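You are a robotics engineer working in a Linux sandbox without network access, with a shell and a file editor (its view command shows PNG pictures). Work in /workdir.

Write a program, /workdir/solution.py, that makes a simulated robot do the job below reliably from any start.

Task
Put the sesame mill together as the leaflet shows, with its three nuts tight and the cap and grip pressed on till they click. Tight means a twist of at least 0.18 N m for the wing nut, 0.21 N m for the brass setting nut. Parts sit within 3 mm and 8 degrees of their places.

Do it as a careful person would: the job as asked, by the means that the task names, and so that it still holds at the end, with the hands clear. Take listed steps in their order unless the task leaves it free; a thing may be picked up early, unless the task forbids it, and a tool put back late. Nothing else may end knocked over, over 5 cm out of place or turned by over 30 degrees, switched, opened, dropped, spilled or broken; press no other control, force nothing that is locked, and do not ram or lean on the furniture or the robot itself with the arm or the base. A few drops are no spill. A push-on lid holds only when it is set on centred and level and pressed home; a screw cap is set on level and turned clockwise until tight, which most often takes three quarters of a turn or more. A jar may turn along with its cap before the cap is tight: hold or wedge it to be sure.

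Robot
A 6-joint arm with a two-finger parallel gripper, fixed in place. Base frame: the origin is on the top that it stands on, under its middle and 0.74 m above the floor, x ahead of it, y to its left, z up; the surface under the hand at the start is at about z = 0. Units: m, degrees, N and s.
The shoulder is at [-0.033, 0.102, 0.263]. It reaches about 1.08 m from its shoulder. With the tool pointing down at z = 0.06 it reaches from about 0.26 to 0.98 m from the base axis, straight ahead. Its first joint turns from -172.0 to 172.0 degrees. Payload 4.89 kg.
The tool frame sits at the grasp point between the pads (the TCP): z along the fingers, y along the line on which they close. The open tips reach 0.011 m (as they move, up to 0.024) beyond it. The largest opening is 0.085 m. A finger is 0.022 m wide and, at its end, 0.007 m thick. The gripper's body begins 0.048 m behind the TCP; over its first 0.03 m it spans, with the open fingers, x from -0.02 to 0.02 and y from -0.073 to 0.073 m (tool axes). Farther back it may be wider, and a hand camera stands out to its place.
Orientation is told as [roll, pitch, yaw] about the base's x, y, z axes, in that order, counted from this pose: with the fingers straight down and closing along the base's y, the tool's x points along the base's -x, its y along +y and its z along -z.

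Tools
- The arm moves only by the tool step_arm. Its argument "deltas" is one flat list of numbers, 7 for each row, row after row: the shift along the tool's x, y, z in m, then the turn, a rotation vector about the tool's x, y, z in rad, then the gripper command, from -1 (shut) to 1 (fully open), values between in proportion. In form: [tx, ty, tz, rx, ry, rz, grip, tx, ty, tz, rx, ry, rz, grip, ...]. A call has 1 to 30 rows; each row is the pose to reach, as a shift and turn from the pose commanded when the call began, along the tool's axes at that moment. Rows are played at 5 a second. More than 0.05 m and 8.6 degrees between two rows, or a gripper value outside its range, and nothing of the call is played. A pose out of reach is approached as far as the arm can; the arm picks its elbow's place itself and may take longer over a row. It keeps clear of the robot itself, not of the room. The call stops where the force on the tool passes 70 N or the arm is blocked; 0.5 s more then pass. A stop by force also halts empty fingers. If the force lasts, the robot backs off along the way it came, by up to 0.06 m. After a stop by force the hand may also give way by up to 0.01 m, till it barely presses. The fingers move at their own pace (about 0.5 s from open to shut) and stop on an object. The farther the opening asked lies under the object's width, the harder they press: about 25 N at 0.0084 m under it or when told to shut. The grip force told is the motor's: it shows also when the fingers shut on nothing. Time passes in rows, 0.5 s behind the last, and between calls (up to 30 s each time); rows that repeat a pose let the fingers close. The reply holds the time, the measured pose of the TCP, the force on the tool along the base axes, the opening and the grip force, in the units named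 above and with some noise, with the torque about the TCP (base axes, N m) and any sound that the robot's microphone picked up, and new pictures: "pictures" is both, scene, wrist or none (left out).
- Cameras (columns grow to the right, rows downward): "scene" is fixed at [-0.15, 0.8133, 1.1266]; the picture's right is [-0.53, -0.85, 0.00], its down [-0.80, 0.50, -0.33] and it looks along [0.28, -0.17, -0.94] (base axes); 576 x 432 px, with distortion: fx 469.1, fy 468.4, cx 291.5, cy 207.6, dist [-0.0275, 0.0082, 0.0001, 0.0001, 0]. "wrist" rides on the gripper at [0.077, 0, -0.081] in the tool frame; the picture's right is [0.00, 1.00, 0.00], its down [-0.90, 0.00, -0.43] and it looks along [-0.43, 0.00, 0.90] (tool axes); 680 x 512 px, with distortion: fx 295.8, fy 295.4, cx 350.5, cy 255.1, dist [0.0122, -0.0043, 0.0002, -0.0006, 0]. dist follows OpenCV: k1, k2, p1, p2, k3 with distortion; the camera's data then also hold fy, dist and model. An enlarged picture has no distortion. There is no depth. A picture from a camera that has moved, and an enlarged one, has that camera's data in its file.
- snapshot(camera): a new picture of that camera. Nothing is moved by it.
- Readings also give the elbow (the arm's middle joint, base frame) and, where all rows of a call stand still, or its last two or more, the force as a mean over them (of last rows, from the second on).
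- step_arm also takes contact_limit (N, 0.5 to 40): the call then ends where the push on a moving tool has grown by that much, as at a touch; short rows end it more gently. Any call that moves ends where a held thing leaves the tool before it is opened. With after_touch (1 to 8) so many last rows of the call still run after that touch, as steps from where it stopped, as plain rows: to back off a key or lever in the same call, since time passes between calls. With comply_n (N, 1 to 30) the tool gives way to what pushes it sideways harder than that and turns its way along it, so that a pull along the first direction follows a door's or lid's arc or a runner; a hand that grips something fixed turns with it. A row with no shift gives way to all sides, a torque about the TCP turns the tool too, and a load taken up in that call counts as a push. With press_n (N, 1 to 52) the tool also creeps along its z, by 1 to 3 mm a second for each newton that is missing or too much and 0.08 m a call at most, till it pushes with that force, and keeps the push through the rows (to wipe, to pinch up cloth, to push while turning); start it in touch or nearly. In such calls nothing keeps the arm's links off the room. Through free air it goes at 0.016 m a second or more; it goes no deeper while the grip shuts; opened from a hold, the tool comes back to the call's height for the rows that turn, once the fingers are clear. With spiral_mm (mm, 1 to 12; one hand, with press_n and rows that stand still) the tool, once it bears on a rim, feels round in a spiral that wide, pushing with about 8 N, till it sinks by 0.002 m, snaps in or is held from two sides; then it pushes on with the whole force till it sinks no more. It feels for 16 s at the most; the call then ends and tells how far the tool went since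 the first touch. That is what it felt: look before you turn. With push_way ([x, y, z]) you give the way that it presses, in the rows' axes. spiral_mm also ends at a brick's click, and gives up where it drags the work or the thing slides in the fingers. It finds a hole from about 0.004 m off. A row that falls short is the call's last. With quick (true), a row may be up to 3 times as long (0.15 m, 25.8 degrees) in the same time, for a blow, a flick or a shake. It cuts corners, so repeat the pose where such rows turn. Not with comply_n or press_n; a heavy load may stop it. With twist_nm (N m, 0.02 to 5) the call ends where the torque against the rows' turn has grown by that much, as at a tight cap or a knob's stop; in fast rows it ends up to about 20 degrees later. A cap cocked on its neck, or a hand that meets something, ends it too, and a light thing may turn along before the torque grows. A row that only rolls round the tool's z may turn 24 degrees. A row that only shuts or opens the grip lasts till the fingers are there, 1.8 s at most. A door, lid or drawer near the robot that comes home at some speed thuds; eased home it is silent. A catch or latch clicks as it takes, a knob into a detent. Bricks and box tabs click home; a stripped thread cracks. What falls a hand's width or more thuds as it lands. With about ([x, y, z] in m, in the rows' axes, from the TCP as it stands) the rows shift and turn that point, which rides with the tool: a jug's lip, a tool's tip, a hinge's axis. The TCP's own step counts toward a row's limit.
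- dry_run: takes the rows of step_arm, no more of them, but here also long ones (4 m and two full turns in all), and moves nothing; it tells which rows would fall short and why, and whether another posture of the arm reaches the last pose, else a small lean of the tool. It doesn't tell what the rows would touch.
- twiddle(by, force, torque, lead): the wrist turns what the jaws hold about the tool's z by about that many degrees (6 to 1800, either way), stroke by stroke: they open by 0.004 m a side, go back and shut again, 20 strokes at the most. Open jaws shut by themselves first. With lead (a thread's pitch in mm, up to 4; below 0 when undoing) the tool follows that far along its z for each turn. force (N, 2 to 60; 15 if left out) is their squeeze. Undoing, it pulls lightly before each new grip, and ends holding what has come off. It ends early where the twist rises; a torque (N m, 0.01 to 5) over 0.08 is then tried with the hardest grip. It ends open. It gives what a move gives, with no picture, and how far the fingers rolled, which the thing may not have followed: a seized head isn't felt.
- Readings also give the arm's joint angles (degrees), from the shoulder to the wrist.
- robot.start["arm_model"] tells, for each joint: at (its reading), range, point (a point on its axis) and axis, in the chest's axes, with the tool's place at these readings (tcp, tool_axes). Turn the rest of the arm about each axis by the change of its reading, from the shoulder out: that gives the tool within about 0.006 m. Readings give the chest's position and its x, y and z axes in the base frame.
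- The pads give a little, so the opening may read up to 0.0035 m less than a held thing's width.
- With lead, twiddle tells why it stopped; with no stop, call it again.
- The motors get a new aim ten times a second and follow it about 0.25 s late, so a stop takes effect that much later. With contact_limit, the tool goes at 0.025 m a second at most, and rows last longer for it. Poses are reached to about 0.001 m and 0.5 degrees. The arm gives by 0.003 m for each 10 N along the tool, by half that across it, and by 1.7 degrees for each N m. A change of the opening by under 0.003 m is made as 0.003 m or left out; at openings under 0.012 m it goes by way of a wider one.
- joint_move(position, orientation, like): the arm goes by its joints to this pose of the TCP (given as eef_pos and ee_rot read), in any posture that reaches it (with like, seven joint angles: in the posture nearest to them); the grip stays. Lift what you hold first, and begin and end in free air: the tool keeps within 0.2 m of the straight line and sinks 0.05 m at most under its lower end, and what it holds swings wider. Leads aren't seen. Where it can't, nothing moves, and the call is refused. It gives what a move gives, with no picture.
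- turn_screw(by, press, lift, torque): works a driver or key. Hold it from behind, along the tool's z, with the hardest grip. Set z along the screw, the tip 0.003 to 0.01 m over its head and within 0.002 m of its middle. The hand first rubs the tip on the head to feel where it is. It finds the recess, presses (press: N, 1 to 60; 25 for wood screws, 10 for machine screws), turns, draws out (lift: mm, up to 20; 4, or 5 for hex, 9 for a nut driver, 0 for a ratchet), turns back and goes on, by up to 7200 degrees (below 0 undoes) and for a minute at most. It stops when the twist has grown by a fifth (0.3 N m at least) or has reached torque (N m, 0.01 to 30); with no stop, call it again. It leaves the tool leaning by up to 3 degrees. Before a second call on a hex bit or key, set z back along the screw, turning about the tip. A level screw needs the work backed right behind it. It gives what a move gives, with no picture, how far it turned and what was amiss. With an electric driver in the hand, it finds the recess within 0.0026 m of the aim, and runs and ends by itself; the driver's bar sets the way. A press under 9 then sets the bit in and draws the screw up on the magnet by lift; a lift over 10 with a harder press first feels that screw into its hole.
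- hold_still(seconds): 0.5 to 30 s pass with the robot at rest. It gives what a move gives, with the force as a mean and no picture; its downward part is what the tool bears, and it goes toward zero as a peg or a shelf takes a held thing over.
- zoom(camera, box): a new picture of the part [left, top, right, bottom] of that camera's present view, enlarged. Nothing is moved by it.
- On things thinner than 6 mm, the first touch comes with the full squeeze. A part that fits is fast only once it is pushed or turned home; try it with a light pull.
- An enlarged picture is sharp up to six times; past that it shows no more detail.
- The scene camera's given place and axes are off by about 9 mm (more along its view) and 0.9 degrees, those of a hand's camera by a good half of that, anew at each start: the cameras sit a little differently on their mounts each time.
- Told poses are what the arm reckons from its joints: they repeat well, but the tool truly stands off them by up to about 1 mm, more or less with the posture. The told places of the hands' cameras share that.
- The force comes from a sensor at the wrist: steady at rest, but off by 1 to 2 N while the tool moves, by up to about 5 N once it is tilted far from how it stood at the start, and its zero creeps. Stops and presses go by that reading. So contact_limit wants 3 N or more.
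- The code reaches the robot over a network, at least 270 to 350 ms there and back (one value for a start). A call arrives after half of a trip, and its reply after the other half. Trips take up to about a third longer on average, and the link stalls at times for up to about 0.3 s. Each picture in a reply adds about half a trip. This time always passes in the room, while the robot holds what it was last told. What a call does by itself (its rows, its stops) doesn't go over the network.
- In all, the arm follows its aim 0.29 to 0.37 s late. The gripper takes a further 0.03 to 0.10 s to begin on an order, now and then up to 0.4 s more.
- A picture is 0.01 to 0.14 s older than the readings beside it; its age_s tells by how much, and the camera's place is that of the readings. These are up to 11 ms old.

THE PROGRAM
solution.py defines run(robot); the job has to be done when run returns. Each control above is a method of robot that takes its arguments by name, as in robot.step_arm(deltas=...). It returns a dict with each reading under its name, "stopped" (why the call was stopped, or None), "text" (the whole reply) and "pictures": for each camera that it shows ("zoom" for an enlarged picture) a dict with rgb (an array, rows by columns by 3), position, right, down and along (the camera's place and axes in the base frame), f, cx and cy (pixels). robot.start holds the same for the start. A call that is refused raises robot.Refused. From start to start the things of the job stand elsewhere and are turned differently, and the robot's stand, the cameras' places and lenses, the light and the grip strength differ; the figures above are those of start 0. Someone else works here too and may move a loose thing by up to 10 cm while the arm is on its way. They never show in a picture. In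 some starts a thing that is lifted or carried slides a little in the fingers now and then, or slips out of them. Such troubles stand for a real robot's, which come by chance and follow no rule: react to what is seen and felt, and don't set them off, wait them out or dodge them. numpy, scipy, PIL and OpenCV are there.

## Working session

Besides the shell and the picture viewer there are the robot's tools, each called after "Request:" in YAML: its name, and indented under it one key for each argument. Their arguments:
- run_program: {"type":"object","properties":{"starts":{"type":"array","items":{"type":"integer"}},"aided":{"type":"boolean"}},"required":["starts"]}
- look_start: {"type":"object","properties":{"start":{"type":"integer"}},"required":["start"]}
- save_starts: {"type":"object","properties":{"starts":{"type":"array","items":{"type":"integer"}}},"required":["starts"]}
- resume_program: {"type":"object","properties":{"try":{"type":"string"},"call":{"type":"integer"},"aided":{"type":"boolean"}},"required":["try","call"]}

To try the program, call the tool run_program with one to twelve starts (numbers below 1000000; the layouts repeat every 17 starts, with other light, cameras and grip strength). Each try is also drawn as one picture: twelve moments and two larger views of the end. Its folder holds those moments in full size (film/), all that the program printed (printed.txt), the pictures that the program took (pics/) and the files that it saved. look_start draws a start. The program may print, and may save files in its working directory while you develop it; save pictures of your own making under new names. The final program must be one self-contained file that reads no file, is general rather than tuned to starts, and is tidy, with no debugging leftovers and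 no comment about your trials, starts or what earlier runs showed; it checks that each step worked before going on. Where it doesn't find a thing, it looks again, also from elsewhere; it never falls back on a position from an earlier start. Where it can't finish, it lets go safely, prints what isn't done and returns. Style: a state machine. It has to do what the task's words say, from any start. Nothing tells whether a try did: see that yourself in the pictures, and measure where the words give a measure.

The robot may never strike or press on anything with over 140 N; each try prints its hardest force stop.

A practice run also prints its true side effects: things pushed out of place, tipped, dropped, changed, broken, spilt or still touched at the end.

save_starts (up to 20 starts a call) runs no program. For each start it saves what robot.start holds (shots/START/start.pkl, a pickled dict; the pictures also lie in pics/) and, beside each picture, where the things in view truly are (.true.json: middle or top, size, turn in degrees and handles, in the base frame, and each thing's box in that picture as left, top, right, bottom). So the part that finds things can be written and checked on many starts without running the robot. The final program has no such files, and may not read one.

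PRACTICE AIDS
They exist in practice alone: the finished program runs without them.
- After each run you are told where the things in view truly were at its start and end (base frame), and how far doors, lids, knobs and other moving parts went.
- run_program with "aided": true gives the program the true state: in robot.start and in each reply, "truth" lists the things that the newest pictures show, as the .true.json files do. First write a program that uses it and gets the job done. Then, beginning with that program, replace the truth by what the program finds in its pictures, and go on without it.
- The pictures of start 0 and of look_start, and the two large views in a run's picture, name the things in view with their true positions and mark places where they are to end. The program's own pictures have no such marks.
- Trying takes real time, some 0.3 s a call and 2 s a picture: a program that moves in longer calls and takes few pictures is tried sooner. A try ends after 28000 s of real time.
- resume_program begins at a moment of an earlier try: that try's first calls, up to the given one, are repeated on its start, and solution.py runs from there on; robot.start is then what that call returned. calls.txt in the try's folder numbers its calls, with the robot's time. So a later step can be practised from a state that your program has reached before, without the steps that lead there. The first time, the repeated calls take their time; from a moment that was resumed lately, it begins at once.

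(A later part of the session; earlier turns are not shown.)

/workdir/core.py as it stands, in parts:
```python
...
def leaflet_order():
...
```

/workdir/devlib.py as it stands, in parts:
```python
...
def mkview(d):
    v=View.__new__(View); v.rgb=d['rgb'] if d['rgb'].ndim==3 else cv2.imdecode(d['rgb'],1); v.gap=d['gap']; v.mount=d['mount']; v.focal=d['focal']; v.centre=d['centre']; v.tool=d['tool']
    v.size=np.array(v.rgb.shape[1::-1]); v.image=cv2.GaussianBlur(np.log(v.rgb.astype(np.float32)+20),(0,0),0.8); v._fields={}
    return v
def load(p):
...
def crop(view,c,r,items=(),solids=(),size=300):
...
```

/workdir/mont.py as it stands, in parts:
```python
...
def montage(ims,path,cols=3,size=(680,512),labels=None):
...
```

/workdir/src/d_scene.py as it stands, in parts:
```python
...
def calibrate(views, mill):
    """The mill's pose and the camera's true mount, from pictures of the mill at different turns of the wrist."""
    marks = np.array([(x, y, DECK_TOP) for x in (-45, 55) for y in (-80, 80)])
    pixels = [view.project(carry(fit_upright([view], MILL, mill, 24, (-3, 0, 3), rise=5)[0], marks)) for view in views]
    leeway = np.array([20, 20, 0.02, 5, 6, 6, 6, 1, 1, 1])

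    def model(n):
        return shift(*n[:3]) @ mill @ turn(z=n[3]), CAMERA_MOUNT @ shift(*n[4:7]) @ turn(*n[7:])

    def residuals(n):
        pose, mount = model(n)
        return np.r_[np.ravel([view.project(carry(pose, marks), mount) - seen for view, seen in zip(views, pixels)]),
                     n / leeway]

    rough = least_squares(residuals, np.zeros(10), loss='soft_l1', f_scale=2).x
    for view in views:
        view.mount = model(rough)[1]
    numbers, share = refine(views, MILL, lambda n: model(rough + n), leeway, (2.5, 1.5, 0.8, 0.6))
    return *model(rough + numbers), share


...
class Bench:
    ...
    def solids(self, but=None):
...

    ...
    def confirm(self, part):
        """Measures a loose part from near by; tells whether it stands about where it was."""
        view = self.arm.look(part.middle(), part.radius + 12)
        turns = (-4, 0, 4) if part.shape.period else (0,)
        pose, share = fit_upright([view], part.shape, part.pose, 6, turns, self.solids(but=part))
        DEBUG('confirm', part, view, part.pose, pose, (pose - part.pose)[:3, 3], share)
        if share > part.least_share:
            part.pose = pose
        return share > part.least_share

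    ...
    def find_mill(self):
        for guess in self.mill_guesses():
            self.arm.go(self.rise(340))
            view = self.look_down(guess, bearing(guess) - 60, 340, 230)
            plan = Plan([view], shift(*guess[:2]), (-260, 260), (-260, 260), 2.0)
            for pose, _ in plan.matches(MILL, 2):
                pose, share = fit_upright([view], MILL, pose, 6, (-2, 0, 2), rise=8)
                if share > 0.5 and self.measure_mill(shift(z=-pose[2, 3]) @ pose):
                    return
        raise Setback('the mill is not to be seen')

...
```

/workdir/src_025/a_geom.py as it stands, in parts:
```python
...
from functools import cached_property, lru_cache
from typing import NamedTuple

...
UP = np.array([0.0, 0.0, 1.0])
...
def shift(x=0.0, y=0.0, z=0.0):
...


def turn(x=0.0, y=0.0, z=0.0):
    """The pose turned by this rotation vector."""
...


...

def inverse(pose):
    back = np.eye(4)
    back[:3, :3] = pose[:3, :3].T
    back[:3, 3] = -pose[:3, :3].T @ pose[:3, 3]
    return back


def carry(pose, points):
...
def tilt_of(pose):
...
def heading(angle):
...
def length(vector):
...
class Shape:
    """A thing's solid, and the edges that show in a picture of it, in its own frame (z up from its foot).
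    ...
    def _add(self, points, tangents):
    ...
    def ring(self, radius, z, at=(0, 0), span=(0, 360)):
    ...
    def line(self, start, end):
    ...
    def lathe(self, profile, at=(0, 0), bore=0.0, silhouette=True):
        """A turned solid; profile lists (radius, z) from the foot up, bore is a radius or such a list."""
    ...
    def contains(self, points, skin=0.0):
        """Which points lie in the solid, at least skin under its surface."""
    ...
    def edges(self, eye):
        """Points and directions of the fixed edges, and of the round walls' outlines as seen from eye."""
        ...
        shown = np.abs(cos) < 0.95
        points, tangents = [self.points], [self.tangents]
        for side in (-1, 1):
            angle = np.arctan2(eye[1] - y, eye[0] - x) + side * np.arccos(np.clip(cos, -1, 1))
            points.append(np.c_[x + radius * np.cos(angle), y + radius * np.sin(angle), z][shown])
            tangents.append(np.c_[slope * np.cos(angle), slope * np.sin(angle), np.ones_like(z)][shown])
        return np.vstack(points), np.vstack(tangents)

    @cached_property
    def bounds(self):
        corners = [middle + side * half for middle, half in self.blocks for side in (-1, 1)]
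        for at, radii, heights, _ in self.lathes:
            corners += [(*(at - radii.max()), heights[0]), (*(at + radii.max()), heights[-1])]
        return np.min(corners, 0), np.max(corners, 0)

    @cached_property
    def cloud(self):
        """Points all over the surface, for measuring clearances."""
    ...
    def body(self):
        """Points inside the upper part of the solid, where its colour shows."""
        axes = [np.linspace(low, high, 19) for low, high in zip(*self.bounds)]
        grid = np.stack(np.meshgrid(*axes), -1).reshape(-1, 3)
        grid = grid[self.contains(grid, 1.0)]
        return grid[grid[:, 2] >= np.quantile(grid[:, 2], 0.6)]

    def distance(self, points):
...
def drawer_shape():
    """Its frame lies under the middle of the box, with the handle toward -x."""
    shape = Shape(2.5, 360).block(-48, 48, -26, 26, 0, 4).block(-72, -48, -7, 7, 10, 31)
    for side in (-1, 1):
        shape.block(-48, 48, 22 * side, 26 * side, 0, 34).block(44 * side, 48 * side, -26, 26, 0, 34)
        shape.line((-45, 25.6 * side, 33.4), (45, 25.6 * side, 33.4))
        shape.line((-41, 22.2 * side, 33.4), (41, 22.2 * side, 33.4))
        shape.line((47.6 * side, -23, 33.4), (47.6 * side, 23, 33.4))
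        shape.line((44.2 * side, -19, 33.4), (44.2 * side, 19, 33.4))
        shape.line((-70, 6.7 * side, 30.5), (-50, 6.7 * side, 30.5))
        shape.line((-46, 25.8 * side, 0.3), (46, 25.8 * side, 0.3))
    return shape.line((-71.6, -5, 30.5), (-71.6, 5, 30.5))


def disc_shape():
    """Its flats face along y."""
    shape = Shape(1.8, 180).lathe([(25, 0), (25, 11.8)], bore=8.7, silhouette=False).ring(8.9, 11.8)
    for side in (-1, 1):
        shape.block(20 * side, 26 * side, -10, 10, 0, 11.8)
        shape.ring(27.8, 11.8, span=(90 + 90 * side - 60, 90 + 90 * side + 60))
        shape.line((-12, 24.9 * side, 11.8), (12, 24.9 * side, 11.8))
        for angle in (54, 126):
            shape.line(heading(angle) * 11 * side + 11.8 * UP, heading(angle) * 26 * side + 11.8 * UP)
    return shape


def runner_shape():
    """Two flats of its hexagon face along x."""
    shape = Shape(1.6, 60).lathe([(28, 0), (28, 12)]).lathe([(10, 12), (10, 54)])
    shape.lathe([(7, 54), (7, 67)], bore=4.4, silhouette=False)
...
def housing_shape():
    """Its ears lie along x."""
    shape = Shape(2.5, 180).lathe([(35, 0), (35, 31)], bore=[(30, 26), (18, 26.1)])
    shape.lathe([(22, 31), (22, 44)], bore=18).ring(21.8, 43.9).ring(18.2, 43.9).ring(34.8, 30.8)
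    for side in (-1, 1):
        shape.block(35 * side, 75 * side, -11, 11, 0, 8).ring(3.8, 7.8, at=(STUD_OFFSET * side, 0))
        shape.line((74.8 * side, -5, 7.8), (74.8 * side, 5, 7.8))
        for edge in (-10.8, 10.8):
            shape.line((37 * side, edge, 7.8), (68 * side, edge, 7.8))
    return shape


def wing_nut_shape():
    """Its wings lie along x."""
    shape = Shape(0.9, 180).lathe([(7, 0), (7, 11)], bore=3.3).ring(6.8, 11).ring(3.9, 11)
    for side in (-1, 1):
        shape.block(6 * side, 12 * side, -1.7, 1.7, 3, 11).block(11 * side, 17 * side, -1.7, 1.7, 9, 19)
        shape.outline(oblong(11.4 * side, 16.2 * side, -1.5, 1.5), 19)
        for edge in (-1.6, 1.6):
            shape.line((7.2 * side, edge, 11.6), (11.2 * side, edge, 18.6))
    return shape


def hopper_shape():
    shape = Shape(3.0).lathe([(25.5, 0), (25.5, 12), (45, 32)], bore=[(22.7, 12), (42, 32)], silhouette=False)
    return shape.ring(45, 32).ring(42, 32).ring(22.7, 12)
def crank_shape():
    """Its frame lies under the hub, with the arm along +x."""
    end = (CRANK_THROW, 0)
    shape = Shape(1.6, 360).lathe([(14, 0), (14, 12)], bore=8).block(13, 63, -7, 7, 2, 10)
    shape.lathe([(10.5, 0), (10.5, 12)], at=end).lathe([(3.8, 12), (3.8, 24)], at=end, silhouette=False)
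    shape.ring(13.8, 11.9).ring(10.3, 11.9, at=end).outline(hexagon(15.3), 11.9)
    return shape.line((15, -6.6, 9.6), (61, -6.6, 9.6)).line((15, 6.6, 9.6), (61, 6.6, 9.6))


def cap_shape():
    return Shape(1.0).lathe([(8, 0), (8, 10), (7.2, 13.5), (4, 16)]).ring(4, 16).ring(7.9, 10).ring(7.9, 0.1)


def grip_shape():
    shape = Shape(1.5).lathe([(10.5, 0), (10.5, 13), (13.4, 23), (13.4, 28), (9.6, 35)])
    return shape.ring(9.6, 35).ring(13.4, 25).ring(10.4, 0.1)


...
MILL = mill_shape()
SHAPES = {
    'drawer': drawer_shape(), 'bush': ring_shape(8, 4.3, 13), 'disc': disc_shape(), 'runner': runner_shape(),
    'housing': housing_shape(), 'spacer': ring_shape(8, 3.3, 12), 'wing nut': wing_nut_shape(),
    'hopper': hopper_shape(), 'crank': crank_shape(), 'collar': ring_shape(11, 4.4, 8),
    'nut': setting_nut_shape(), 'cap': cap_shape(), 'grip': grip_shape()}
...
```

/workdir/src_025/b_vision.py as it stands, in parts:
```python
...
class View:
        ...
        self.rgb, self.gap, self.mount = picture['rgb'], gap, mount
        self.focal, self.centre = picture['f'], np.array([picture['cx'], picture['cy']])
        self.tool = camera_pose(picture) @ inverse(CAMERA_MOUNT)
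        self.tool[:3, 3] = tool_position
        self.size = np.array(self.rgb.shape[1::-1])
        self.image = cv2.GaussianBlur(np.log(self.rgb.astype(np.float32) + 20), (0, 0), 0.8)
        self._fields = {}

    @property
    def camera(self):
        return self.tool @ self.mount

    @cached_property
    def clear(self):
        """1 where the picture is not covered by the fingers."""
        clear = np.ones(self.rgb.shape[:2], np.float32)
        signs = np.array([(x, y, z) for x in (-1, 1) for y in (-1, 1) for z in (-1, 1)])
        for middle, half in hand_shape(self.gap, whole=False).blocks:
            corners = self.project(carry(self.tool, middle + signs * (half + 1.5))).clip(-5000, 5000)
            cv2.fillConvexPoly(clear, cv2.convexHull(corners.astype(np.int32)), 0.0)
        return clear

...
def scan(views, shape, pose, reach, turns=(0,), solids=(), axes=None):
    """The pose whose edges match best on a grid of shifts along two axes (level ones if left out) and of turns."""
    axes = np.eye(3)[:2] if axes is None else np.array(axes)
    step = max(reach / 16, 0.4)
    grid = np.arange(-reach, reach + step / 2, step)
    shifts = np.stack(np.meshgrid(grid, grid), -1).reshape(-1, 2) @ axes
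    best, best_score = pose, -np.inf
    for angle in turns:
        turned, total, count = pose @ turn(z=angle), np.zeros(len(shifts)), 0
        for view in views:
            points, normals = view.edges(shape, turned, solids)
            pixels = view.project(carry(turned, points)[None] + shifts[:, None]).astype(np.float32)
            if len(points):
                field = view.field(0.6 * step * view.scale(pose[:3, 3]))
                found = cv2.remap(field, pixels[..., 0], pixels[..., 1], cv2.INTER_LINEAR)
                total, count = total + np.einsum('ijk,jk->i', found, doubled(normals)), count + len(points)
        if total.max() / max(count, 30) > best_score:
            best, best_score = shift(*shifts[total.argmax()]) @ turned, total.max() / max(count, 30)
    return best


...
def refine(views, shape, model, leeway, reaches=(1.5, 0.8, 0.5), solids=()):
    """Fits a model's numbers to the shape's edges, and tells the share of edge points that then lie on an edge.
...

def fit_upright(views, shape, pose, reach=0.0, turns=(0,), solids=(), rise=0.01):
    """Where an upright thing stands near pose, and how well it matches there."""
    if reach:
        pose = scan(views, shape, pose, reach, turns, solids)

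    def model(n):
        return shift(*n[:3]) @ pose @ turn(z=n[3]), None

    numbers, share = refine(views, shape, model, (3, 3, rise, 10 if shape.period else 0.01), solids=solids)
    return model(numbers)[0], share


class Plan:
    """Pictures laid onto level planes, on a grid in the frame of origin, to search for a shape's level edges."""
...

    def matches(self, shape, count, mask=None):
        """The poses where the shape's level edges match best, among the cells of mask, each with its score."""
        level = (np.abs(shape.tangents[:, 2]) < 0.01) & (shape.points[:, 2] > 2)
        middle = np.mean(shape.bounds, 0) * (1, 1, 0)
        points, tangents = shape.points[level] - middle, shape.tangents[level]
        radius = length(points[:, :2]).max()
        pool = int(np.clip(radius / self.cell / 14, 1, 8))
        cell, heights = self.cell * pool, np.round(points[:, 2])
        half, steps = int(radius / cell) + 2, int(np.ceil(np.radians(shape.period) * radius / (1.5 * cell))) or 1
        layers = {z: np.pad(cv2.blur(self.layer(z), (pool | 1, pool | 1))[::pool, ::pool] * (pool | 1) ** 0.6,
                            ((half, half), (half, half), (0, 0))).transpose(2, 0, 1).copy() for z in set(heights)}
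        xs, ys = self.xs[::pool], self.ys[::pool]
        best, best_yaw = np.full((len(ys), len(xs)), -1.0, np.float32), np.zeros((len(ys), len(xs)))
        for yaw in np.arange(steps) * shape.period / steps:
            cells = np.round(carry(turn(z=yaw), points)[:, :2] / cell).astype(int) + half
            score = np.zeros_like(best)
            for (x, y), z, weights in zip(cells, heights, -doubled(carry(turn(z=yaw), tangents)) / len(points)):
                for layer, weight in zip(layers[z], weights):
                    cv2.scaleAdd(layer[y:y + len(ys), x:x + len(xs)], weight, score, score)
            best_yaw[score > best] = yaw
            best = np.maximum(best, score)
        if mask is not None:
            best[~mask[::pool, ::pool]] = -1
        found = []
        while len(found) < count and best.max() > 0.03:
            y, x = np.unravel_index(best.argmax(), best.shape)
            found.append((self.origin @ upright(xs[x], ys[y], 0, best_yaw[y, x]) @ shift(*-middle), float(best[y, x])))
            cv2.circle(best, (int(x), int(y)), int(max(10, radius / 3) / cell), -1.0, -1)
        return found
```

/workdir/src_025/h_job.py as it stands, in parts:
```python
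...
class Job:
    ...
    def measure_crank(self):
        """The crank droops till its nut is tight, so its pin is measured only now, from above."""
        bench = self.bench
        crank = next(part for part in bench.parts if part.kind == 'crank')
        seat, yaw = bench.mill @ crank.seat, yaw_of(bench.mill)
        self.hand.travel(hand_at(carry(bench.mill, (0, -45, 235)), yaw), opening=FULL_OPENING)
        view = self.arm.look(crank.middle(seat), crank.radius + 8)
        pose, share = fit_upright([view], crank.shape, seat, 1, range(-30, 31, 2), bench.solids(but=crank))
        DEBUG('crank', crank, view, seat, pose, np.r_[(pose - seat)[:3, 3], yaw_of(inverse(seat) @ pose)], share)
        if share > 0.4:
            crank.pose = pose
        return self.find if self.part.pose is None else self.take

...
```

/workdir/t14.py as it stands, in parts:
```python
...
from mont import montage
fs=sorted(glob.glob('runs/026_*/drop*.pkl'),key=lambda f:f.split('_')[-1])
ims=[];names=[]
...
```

View /workdir/tmp/a.png

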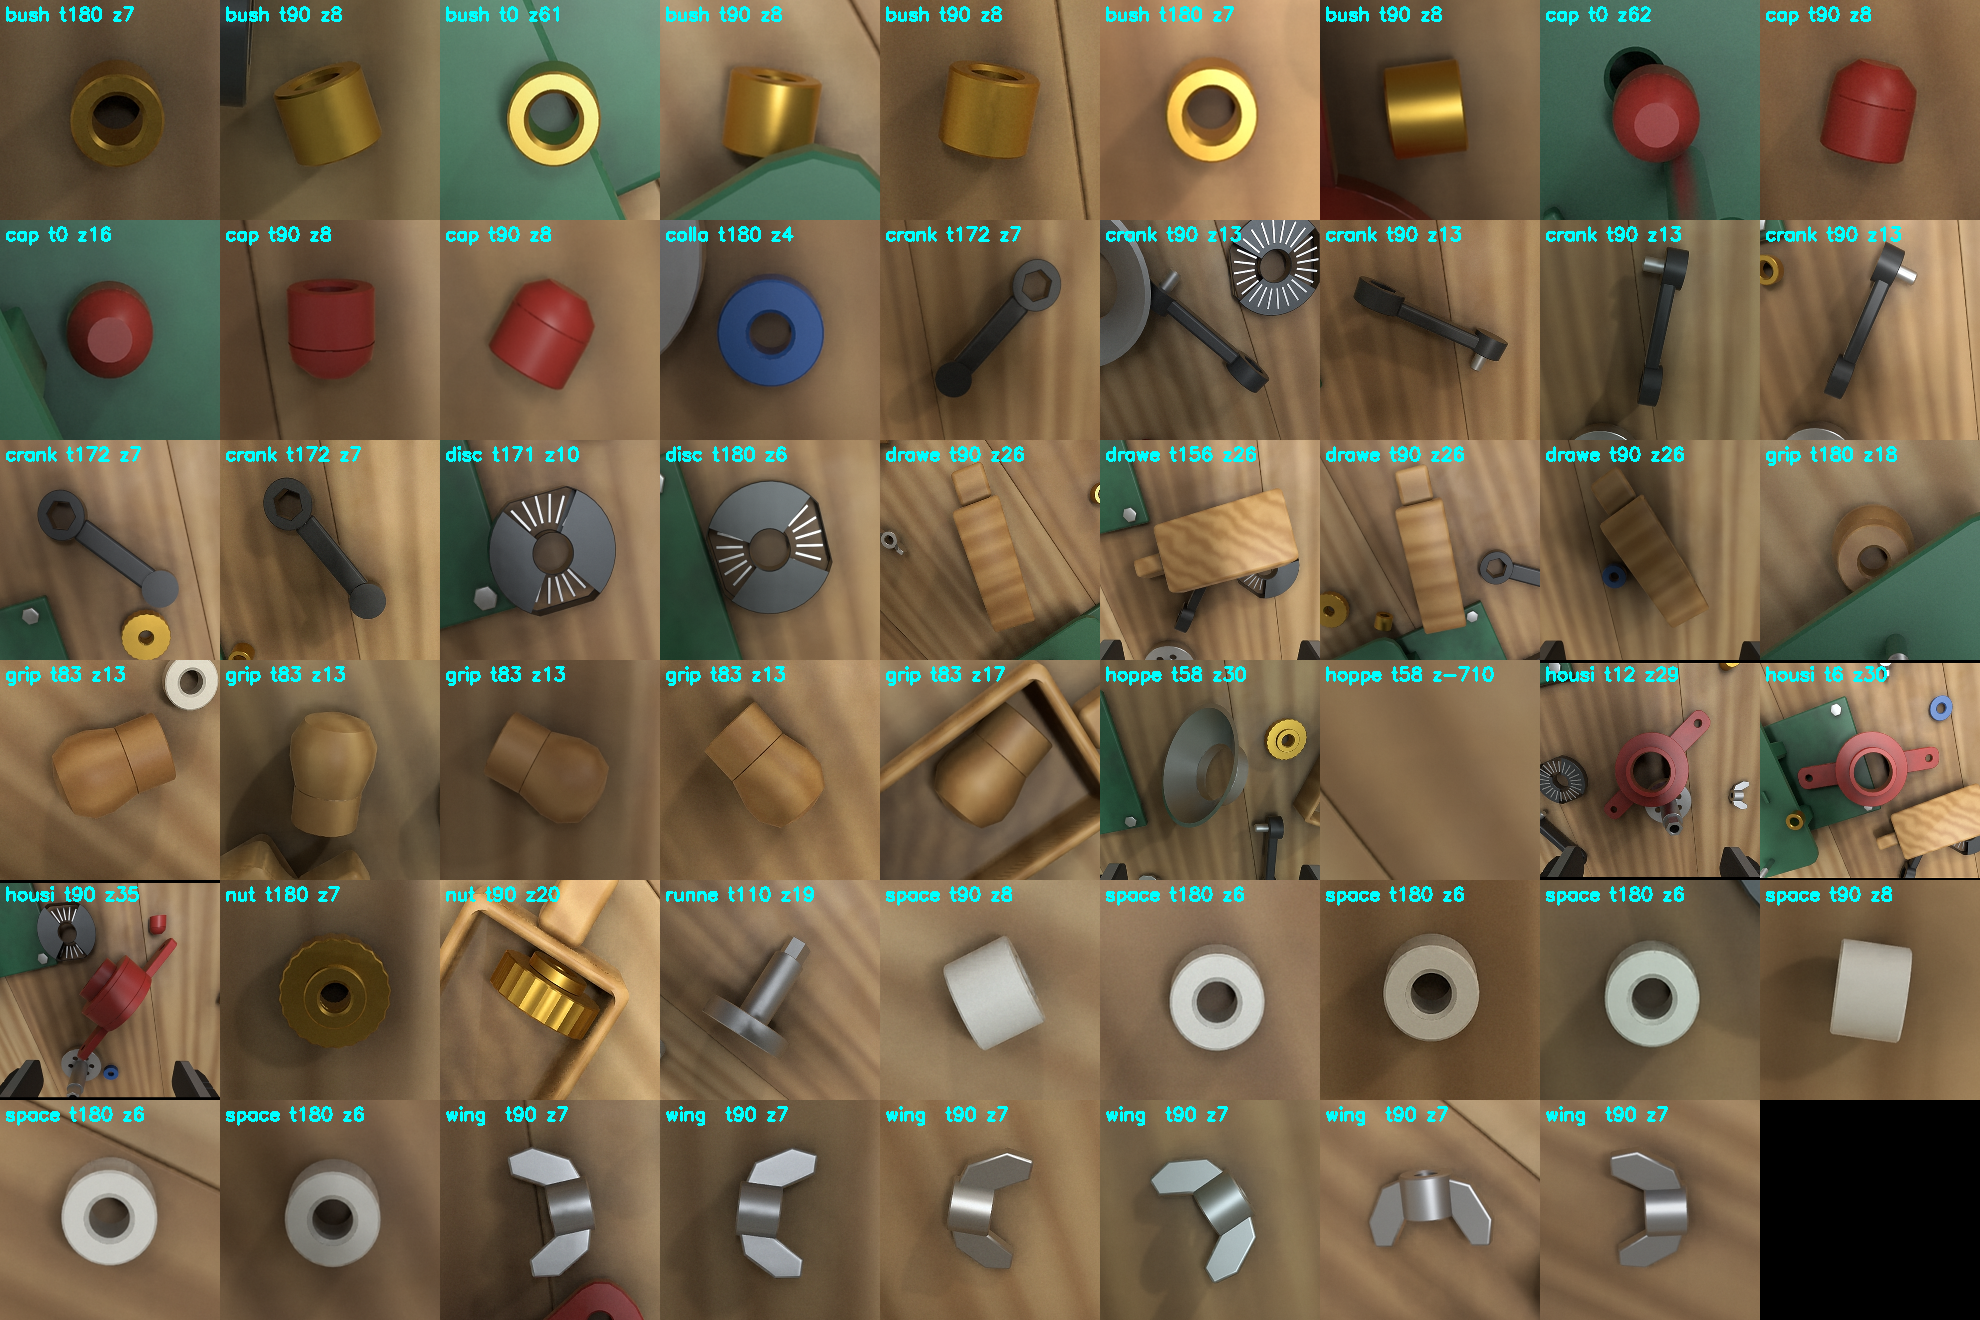

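```bash
cd /workdir; cp -r src src_026; python3 - <<'E'
import re
def sub(f,a,b,n=1):
    s=open(f).read(); assert s.count(a)>=1,(f,a); 
    if n==1: assert s.count(a)==1,(f,a,s.count(a))
    open(f,'w').write(s.replace(a,b))
A='src/a_geom.py'
sub(A,'''def inverse(pose):''','''def turned_about(point, *vector):
    return shift(*point) @ turn(*vector) @ shift(*np.negative(point))


def inverse(pose):''')
sub(A,'''    @cached_property
    def bounds(self):''','''    def from_above(self, pose):
        """The edges that show from straight above in this pose and run about level, in the pose's outer frame."""
        up = pose[2, :3]
        points, tangents = self.edges(1e5 * up + 1)
        covered = self.contains(points[:, None] + np.arange(1, 70)[:, None] * up, 0.45).any(1)
        shown = ~covered & (np.abs(tangents @ up) < 0.6 * length(tangents)) & (carry(pose, points)[:, 2] > 2)
        level = tangents[shown] @ pose[:3, :3].T * (1, 1, 0)
        return carry(pose, points[shown]), level / length(level)[:, None]

    @cached_property
    def whole(self):
        """The same shape, with those edges too that tell which way up it lies."""
        whole = Shape(self.pitch, self.period)
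        whole.blocks = self.blocks
        for at, radii, heights, bores in self.lathes:
            whole.lathe(list(zip(radii, heights)), at, bores.T)
            for radius, z in ((radii[0], heights[0]), (radii[-1], heights[-1])):
                whole.ring(radius - 0.2, z, at)
                if np.interp(z, bores[1], bores[0]):
                    whole.ring(np.interp(z, bores[1], bores[0]) + 0.4, z, at)
        new = cdist(whole.points, self.points).min(1) > max(self.pitch, 3 if self.period else 0)
        whole.points, whole.tangents = whole.points[new], whole.tangents[new]
        return whole._add(self.points, self.tangents)

    @cached_property
    def bounds(self):''')
sub(A,'''    @cached_property
    def cloud(self):''','''    @property
    def middle(self):
        return np.mean(self.bounds, 0)

    @cached_property
    def cloud(self):''')
sub(A,'''        """Points inside the upper part of the solid, where its colour shows."""
        axes = [np.linspace(low, high, 19) for low, high in zip(*self.bounds)]
        grid = np.stack(np.meshgrid(*axes), -1).reshape(-1, 3)
        grid = grid[self.contains(grid, 1.0)]
        return grid[grid[:, 2] >= np.quantile(grid[:, 2], 0.6)]
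''','''        """Points inside the solid."""
        axes = [np.linspace(low, high, 19) for low, high in zip(*self.bounds)]
        grid = np.stack(np.meshgrid(*axes), -1).reshape(-1, 3)
        return grid[self.contains(grid, 1.0)]
''')
sub(A,'''    return shape.line((-71.6, -5, 30.5), (-71.6, 5, 30.5))
''','''    shape.line((-71.6, -5, 30.5), (-71.6, 5, 30.5))
    for side in (-1, 1):
        shape.whole.line((47.6 * side, -23, 0.3), (47.6 * side, 23, 0.3))
        shape.whole.line((-70, 6.7 * side, 10.5), (-50, 6.7 * side, 10.5))
        for x, y, low, high in ((-71.6, 6.7, 12, 29), (-47.6, 25.6, 2, 32), (47.6, 25.6, 2, 32)):
            shape.whole.line((x, y * side, low), (x, y * side, high))
    return shape
''')
sub(A,'''            shape.line(heading(angle) * 11 * side + 11.8 * UP, heading(angle) * 26 * side + 11.8 * UP)
    return shape
''','''            shape.line(heading(angle) * 11 * side + 11.8 * UP, heading(angle) * 26 * side + 11.8 * UP)
    shape.whole = Shape(1.8, 180).lathe([(27.8, 0), (27.8, 11.8)], bore=8.7)
    shape.whole._add(np.vstack([shape.points, shape.points * (1, 1, 0)]), np.vstack([shape.tangents] * 2))
    for angle in (-36, -18, 0, 18, 36, 144, 162, 180, 198, 216):
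        shape.whole.line(heading(angle) * 14 + 11.8 * UP, heading(angle) * 24 + 11.8 * UP)
    return shape
''')
sub(A,'''            shape.line((37 * side, edge, 7.8), (68 * side, edge, 7.8))
    return shape
''','''            shape.line((37 * side, edge, 7.8), (68 * side, edge, 7.8))
    for side, edge in product((-1, 1), (-10.8, 10.8)):
        shape.whole.line((37 * side, edge, 0.2), (68 * side, edge, 0.2))
    return shape
''')
sub(A,'''            shape.line((7.2 * side, edge, 11.6), (11.2 * side, edge, 18.6))
    return shape
''','''            shape.line((7.2 * side, edge, 11.6), (11.2 * side, edge, 18.6))
    rim = [(7, 1.4), (11.8, 3), (16.9, 12), (15.8, 18.8)]
    for side, edge, ((x0, z0), (x1, z1)) in product((-1, 1), (-1.6, 1.6), zip(rim, rim[1:])):
        shape.whole.line((x0 * side, edge, z0), (x1 * side, edge, z1))
    return shape
''')
sub(A,'''    return shape.line((15, -6.6, 9.6), (61, -6.6, 9.6)).line((15, 6.6, 9.6), (61, 6.6, 9.6))
''','''    shape.line((15, -6.6, 9.6), (61, -6.6, 9.6)).line((15, 6.6, 9.6), (61, 6.6, 9.6))
    shape.whole.line((15, -6.6, 2.2), (61, -6.6, 2.2)).line((15, 6.6, 2.2), (61, 6.6, 2.2))
    return shape
''')
sub(A,'''    return Shape(1.0).lathe([(8, 0), (8, 10), (7.2, 13.5), (4, 16)]).ring(4, 16).ring(7.9, 10).ring(7.9, 0.1)
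''','''    shape = Shape(1.0).lathe([(8, 0), (8, 10), (7.2, 13.5), (4, 16)], bore=[(4.2, 9), (0, 9.1)])
    return shape.ring(4, 16).ring(7.9, 10).ring(7.9, 0.1)
''')
sub(A,'''(13.4, 28), (9.6, 35)])
    return shape.ring(9.6, 35).ring(13.4, 25).ring(10.4, 0.1)
''','''(13.4, 28), (9.6, 35)], bore=[(4.2, 13), (0, 13.1)])
    shape.ring(9.6, 35).ring(13.4, 25).ring(10.4, 0.1).whole.ring(10.4, 13)
    return shape
''')
sub(A,'from typing import NamedTuple','from itertools import product\nfrom typing import NamedTuple')
B='src/b_vision.py'
sub(B,'turned, total, count = pose @ turn(z=angle), np.zeros(len(shifts)), 0','turned, total, count = turned_about(pose[:3, 3], 0, 0, angle) @ pose, np.zeros(len(shifts)), 0')
sub(B,'''def fit_upright(views, shape, pose, reach=0.0, turns=(0,), solids=(), rise=0.01):
    """Where an upright thing stands near pose, and how well it matches there."""
    if reach:
        pose = scan(views, shape, pose, reach, turns, solids)

    def model(n):
        return shift(*n[:3]) @ pose @ turn(z=n[3]), None

    numbers, share = refine(views, shape, model, (3, 3, rise, 10 if shape.period else 0.01), solids=solids)
    return model(numbers)[0], share
''','''def yaw_period(shape, pose):
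    """The turn about the vertical after which the shape looks the same in this pose; 0 if it always does."""
    return shape.period if abs(pose[2, 2]) > 0.97 else 360


def fit(views, shape, pose, reach, twist=0, solids=(), rise=0.01, sway=0.01):
    """Where a thing lies near pose, and how well it matches there.

    It is sought within reach and twist, and may stand higher or lower by about rise, and tilt by about sway.
    """
    period = yaw_period(shape, pose)
    pose = scan(views, shape, pose, reach, np.linspace(-twist, twist, twist + 1) if period else (0,), solids)

    def model(n):
        return shift(*n[:3]) @ turned_about(carry(pose, shape.middle), *n[3:]) @ pose, None

    numbers, share = refine(views, shape, model, (3, 3, rise, sway, sway, 10 if period else 0.01), solids=solids)
    return model(numbers)[0], share
''')
sub(B,'''    def matches(self, shape, count, mask=None):
        """The poses where the shape's level edges match best, among the cells of mask, each with its score."""
        level = (np.abs(shape.tangents[:, 2]) < 0.01) & (shape.points[:, 2] > 2)
        middle = np.mean(shape.bounds, 0) * (1, 1, 0)
        points, tangents = shape.points[level] - middle, shape.tangents[level]
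''','''    def matches(self, shape, rest, count, mask=None):
        """The poses, rest shifted and turned level, where the shape's edges match best, each with its score."""
        rest = shift(*-carry(rest, shape.middle)[:2]) @ rest
        (points, tangents), period = shape.from_above(rest), yaw_period(shape, rest)
''')
sub(B,'int(np.ceil(np.radians(shape.period) * radius','int(np.ceil(np.radians(period) * radius')
sub(B,'np.arange(steps) * shape.period / steps','np.arange(steps) * period / steps')
sub(B,'best_yaw[y, x]) @ shift(*-middle), float','best_yaw[y, x]) @ rest, float')
D='src/d_scene.py'
sub(D,'fit_upright([view], MILL, mill, 24, (-3, 0, 3), rise=5)','fit([view], MILL, mill, 24, 3, rise=5)')
sub(D,'''        turns = (-4, 0, 4) if part.shape.period else (0,)
        pose, share = fit_upright([view], part.shape, part.pose, 6, turns, self.solids(but=part))''','''        pose, share = fit([view], part.shape, part.pose, 6, 4, self.solids(but=part))''')
sub(D,'plan.matches(MILL, 2)','plan.matches(MILL, shift(), 2)')
sub(D,'fit_upright([view], MILL, pose, 6, (-2, 0, 2), rise=8)','fit([view], MILL, pose, 6, 2, rise=8)')
sub('src/h_job.py','fit_upright([view], crank.shape, seat, 1, range(-30, 31, 2), bench','fit([view], crank.shape, seat, 1, 30, bench')
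E
./build.sh dev_base.py
cat > t17.py <<'E'
from devlib import *
import glob,sys,time
from mont import montage
def resting(shape,pose): return shift(z=-carry(pose,shape.cloud)[:,2].min())@pose
SIDE,HEAD=turn(x=90),turn(x=180)
TUMBLES={'drawer':[SIDE,turn(x=-90),HEAD],'bush':[SIDE],'spacer':[SIDE],'collar':[SIDE],'disc':[SIDE,turn(y=90),HEAD],'runner':[turn(x=110)],
 'housing':[SIDE@turn(z=-20),SIDE,SIDE@turn(z=20),HEAD],'wing nut':[SIDE@turn(z=-18),SIDE@turn(z=18)],'hopper':[turn(x=58),HEAD],
 'crank':[turn(y=2.8)@SIDE,turn(y=2.8)@turn(x=-90),turn(y=-8)@HEAD],'nut':[SIDE,HEAD],'cap':[SIDE,HEAD],'grip':[turn(x=83),HEAD]}
fs=sorted(glob.glob('runs/026_*/drop*.pkl'),key=lambda f:f.split('_')[-1])
ims=[];names=[]
for f in fs:
    d=pickle.load(open(f,'rb')); t=d['truth']; c=np.multiply(t['centre'],1000)
    if c[2]<0: continue
    if len(sys.argv)>1 and d['kind'] not in sys.argv[1:]: continue
    views=[mkview(v) for v in d['close']]; sh=SHAPES[d['kind']].whole; r=length(np.subtract(*sh.bounds))/2
    parts=leaflet_order(); solids=[(MILL,d['mill'])]+[(p.shape,q) for p,q in zip(parts,d['poses']) if q is not None]
    sup=54 if c[2]>55 else 8 if (d['kind']=='cap' and c[2]>14) else 0
    t0=time.time(); cell=max(0.5,r/50)
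    plan=Plan(views,shift(*c[:2]+(3,-2)),(-r-15,r+15),(-r-15,r+15),cell); out=[]
    for rest in [shift()]+TUMBLES[d['kind']]:
        rest=shift(z=sup)@resting(sh,rest); best=None
        for pose,score in plan.matches(sh,rest,1):
            pose,share=fit(views,sh,pose,2,2,solids,rise=1,sway=5)
            n=sum(len(v.edges(sh,pose,solids)[0]) for v in views)
            out.append((share,score,n,pose,tilt_of(rest)))
    out.sort(key=lambda o:-o[2]*(o[0]-.4)); b=out[0]
    print(d['kind'],t['tilt'],'| t%.0f'%tilt_of(b[3]),'err',np.round(carry(b[3],sh.middle)-c,1),'|',' '.join('t%.0f:%.2f/%.2f/%d'%(o[4],*o[:3]) for o in out[:3]),'%.0fs'%(time.time()-t0))
    ims.append(crop(views[1],c,r*1.25+3,[(sh,b[3])],solids,size=220)); names.append('%s t%d %.2f'%(d['kind'][:5],t['tilt'],b[0]))
montage(ims,'tmp/a.png',9,(220,220),names)
E
python3 t17.py
```

```text
bush 180 | t1 err [-1.1  0.5 -1.1] | t0:0.80/0.81/358 t90:0.58/0.50/351 1s
bush 90 | t89 err [ 1.   1.3 -0.4] | t90:0.73/0.75/341 t0:0.54/0.29/359 1s
bush 0 | t1 err [-0.3  0.5 -0.4] | t0:0.80/0.72/360 t90:0.47/0.57/369 1s
bush 90 | t96 err [ 1.6  0.2 -0.5] | t90:0.62/0.37/214 t0:0.45/0.22/230 1s
bush 90 | t90 err [-0.4  0.4 -0.8] | t90:0.76/0.66/348 t0:0.57/0.29/359 1s
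bush 180 | t0 err [-0.2 -0.  -1.5] | t0:0.73/0.89/361 t90:0.42/0.60/376 1s
bush 90 | t86 err [0.6 1.4 0.6] | t90:0.59/0.69/357 t0:0.56/0.30/359 1s
cap 0 | t0 err [-0.5  1.2  0.9] | t0:0.94/0.67/355 t180:0.85/0.54/340 t90:0.66/0.49/391 1s
cap 90 | t88 err [-0.2 -0.7  2.1] | t90:0.96/0.65/433 t180:0.68/0.37/372 t0:0.63/0.34/363 1s
cap 0 | t0 err [ 0.3 -0.   0.9] | t0:0.96/0.70/357 t180:0.83/0.58/366 t90:0.47/0.53/431 1s
cap 90 | t90 err [-0.1 -0.1  0.3] | t90:0.93/0.64/387 t180:0.46/0.32/372 t0:0.45/0.32/387 1s
cap 90 | t89 err [ 0.6 -0.7  1.9] | t90:0.93/0.66/408 t180:0.50/0.39/372 t0:0.47/0.36/363 1s
collar 180 | t4 err [ 0.1 -0.1  0.6] | t0:0.83/0.90/411 t90:0.34/0.35/396 1s
crank 172 | t170 err [-1.9 -0.   1.4] | t172:0.63/1.11/857 t0:0.48/0.91/996 t90:0.27/0.56/984 3s
crank 90 | t90 err [ 8.6  6.7 -0.6] | t90:0.67/0.80/856 t90:0.64/0.85/907 t172:0.41/0.61/818 3s
crank 90 | t91 err [ 0.6 -0.6 -0.4] | t90:0.69/0.92/977 t90:0.68/0.79/946 t172:0.46/0.54/893 3s
crank 90 | t90 err [-0.   0.7 -0.3] | t90:0.65/0.79/960 t90:0.64/0.78/942 t172:0.28/0.60/876 3s
crank 90 | t89 err [0.4 0.8 0.2] | t90:0.62/0.78/950 t90:0.60/0.70/988 t0:0.30/0.61/1000 3s
crank 172 | t172 err [-0.3 -0.1  0.6] | t172:0.61/1.14/886 t0:0.49/1.00/1005 t90:0.20/0.64/996 3s
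crank 172 | t171 err [ 0.4 -0.3  0.3] | t172:0.63/1.04/884 t0:0.52/0.91/995 t90:0.37/0.65/916 3s
disc 171 | t173 err [-0.4  0.8 -0.2] | t180:0.76/1.21/622 t0:0.54/0.85/791 t90:0.29/0.52/660 3s
disc 180 | t179 err [-0.  -1.1 -0.3] | t180:0.86/1.25/635 t0:0.65/0.92/812 t90:0.32/0.50/672 2s
drawer 90 | t90 err [-1.1 -0.6 -0.6] | t90:0.68/0.63/557 t90:0.56/0.66/563 t180:0.36/0.56/515 3s
drawer 156 | t178 err [ 0.7 -3.4 -8.8] | t180:0.39/0.41/544 t90:0.25/0.41/595 t0:0.26/0.40/672 2s
drawer 90 | t89 err [ 0.6  0.2 -0.4] | t90:0.63/0.71/555 t90:0.59/0.84/555 t180:0.24/0.53/577 3s
drawer 90 | t90 err [ 0.4 -1.7 -0.1] | t90:0.57/0.64/605 t90:0.55/0.64/663 t180:0.21/0.46/578 3s
grip 180 | t178 err [-0.6  0.6  1.2] | t180:0.82/0.22/270 t0:0.57/0.14/172 t83:0.29/0.27/331 1s
grip 83 | t84 err [-1.6  0.1  0.1] | t83:0.69/0.78/481 t180:0.42/0.26/437 t0:0.43/0.25/277 1s
grip 83 | t83 err [0.5 1.  0.3] | t83:0.60/0.80/497 t180:0.36/0.28/440 t0:0.32/0.22/285 1s
grip 83 | t83 err [ 1.1 -0.2  0.6] | t83:0.62/0.75/480 t0:0.31/0.24/279 t180:0.29/0.27/438 1s
grip 83 | t82 err [ 0.6 -1.3  0.2] | t83:0.63/0.74/495 t0:0.38/0.21/280 t180:0.37/0.19/441 1s
grip 83 | t84 err [-1.3 -0.5  0.7] | t83:0.59/0.79/496 t180:0.46/0.39/450 t0:0.49/0.45/261 1s
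hopper 58 | t58 err [ 0.8  0.3 -0.2] | t58:0.82/0.98/784 t180:0.19/0.21/712 t0:0.13/0.35/774 1s
housing 12 | t0 err [-0.8 -0.2 -7.3] | t0:0.42/0.96/1246 t180:0.35/0.64/1091 t90:0.17/0.78/1000 6s
housing 6 | t3 err [-1.3 -0.2 -1.9] | t0:0.64/1.16/1235 t180:0.37/0.84/1076 t90:0.23/0.56/1065 5s
housing 90 | t90 err [ 0.   0.3 -0. ] | t90:0.56/0.67/1095 t90:0.48/0.67/1106 t180:0.21/0.33/1097 6s
nut 180 | t179 err [-1.1  0.7  0.5] | t180:0.88/1.21/427 t0:0.81/0.98/348 t90:0.35/0.47/454 1s
nut 90 | t178 err [ -0.5   3.9 -14. ] | t180:0.64/0.55/303 t0:0.58/0.48/288 t90:0.56/0.94/306 1s
runner 110 | t111 err [-0.2  0.   0.2] | t110:0.71/0.75/816 t0:0.11/0.08/1174 2s
spacer 90 | t90 err [0.1 1.  0.3] | t90:0.96/0.72/310 t0:0.46/0.37/327 0s
spacer 180 | t1 err [-0.4  1.2  1.2] | t0:0.69/0.89/329 t90:0.42/0.58/324 0s
spacer 180 | t1 err [-0.2 -0.7  0.9] | t0:0.78/0.88/328 t90:0.37/0.55/313 1s
spacer 180 | t1 err [0.1 0.2 1. ] | t0:0.78/0.89/331 t90:0.43/0.60/321 0s
spacer 90 | t90 err [ 0.1 -0.   0.6] | t90:0.92/0.73/323 t0:0.35/0.31/327 0s
spacer 180 | t1 err [ 0.3 -0.1 -0.1] | t0:0.70/0.88/330 t90:0.35/0.53/316 1s
spacer 180 | t1 err [-0.2  0.3  0.2] | t0:0.72/0.88/326 t90:0.39/0.50/337 1s
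wing nut 90 | t90 err [-1.3  0.4 -0.2] | t90:0.84/1.10/829 t90:0.74/0.68/847 t0:0.45/0.36/803 2s
wing nut 90 | t90 err [-0.9  0.7 -0.5] | t90:0.80/1.14/805 t90:0.73/0.74/816 t0:0.41/0.37/800 2s
wing nut 90 | t90 err [ 0.8 -0.8 -0.5] | t90:0.78/0.94/844 t90:0.73/0.72/847 t0:0.42/0.39/768 2s
wing nut 90 | t90 err [-0.2  0.4 -0.2] | t90:0.79/1.06/826 t90:0.73/0.80/880 t0:0.37/0.41/783 2s
wing nut 90 | t90 err [ 0.  -0.3 -0.9] | t90:0.77/1.07/791 t90:0.56/0.70/792 t0:0.33/0.39/777 2s
wing nut 90 | t91 err [-0.2 -0.1 -0.5] | t90:0.76/1.04/819 t90:0.65/0.67/816 t0:0.27/0.40/769 2s
```

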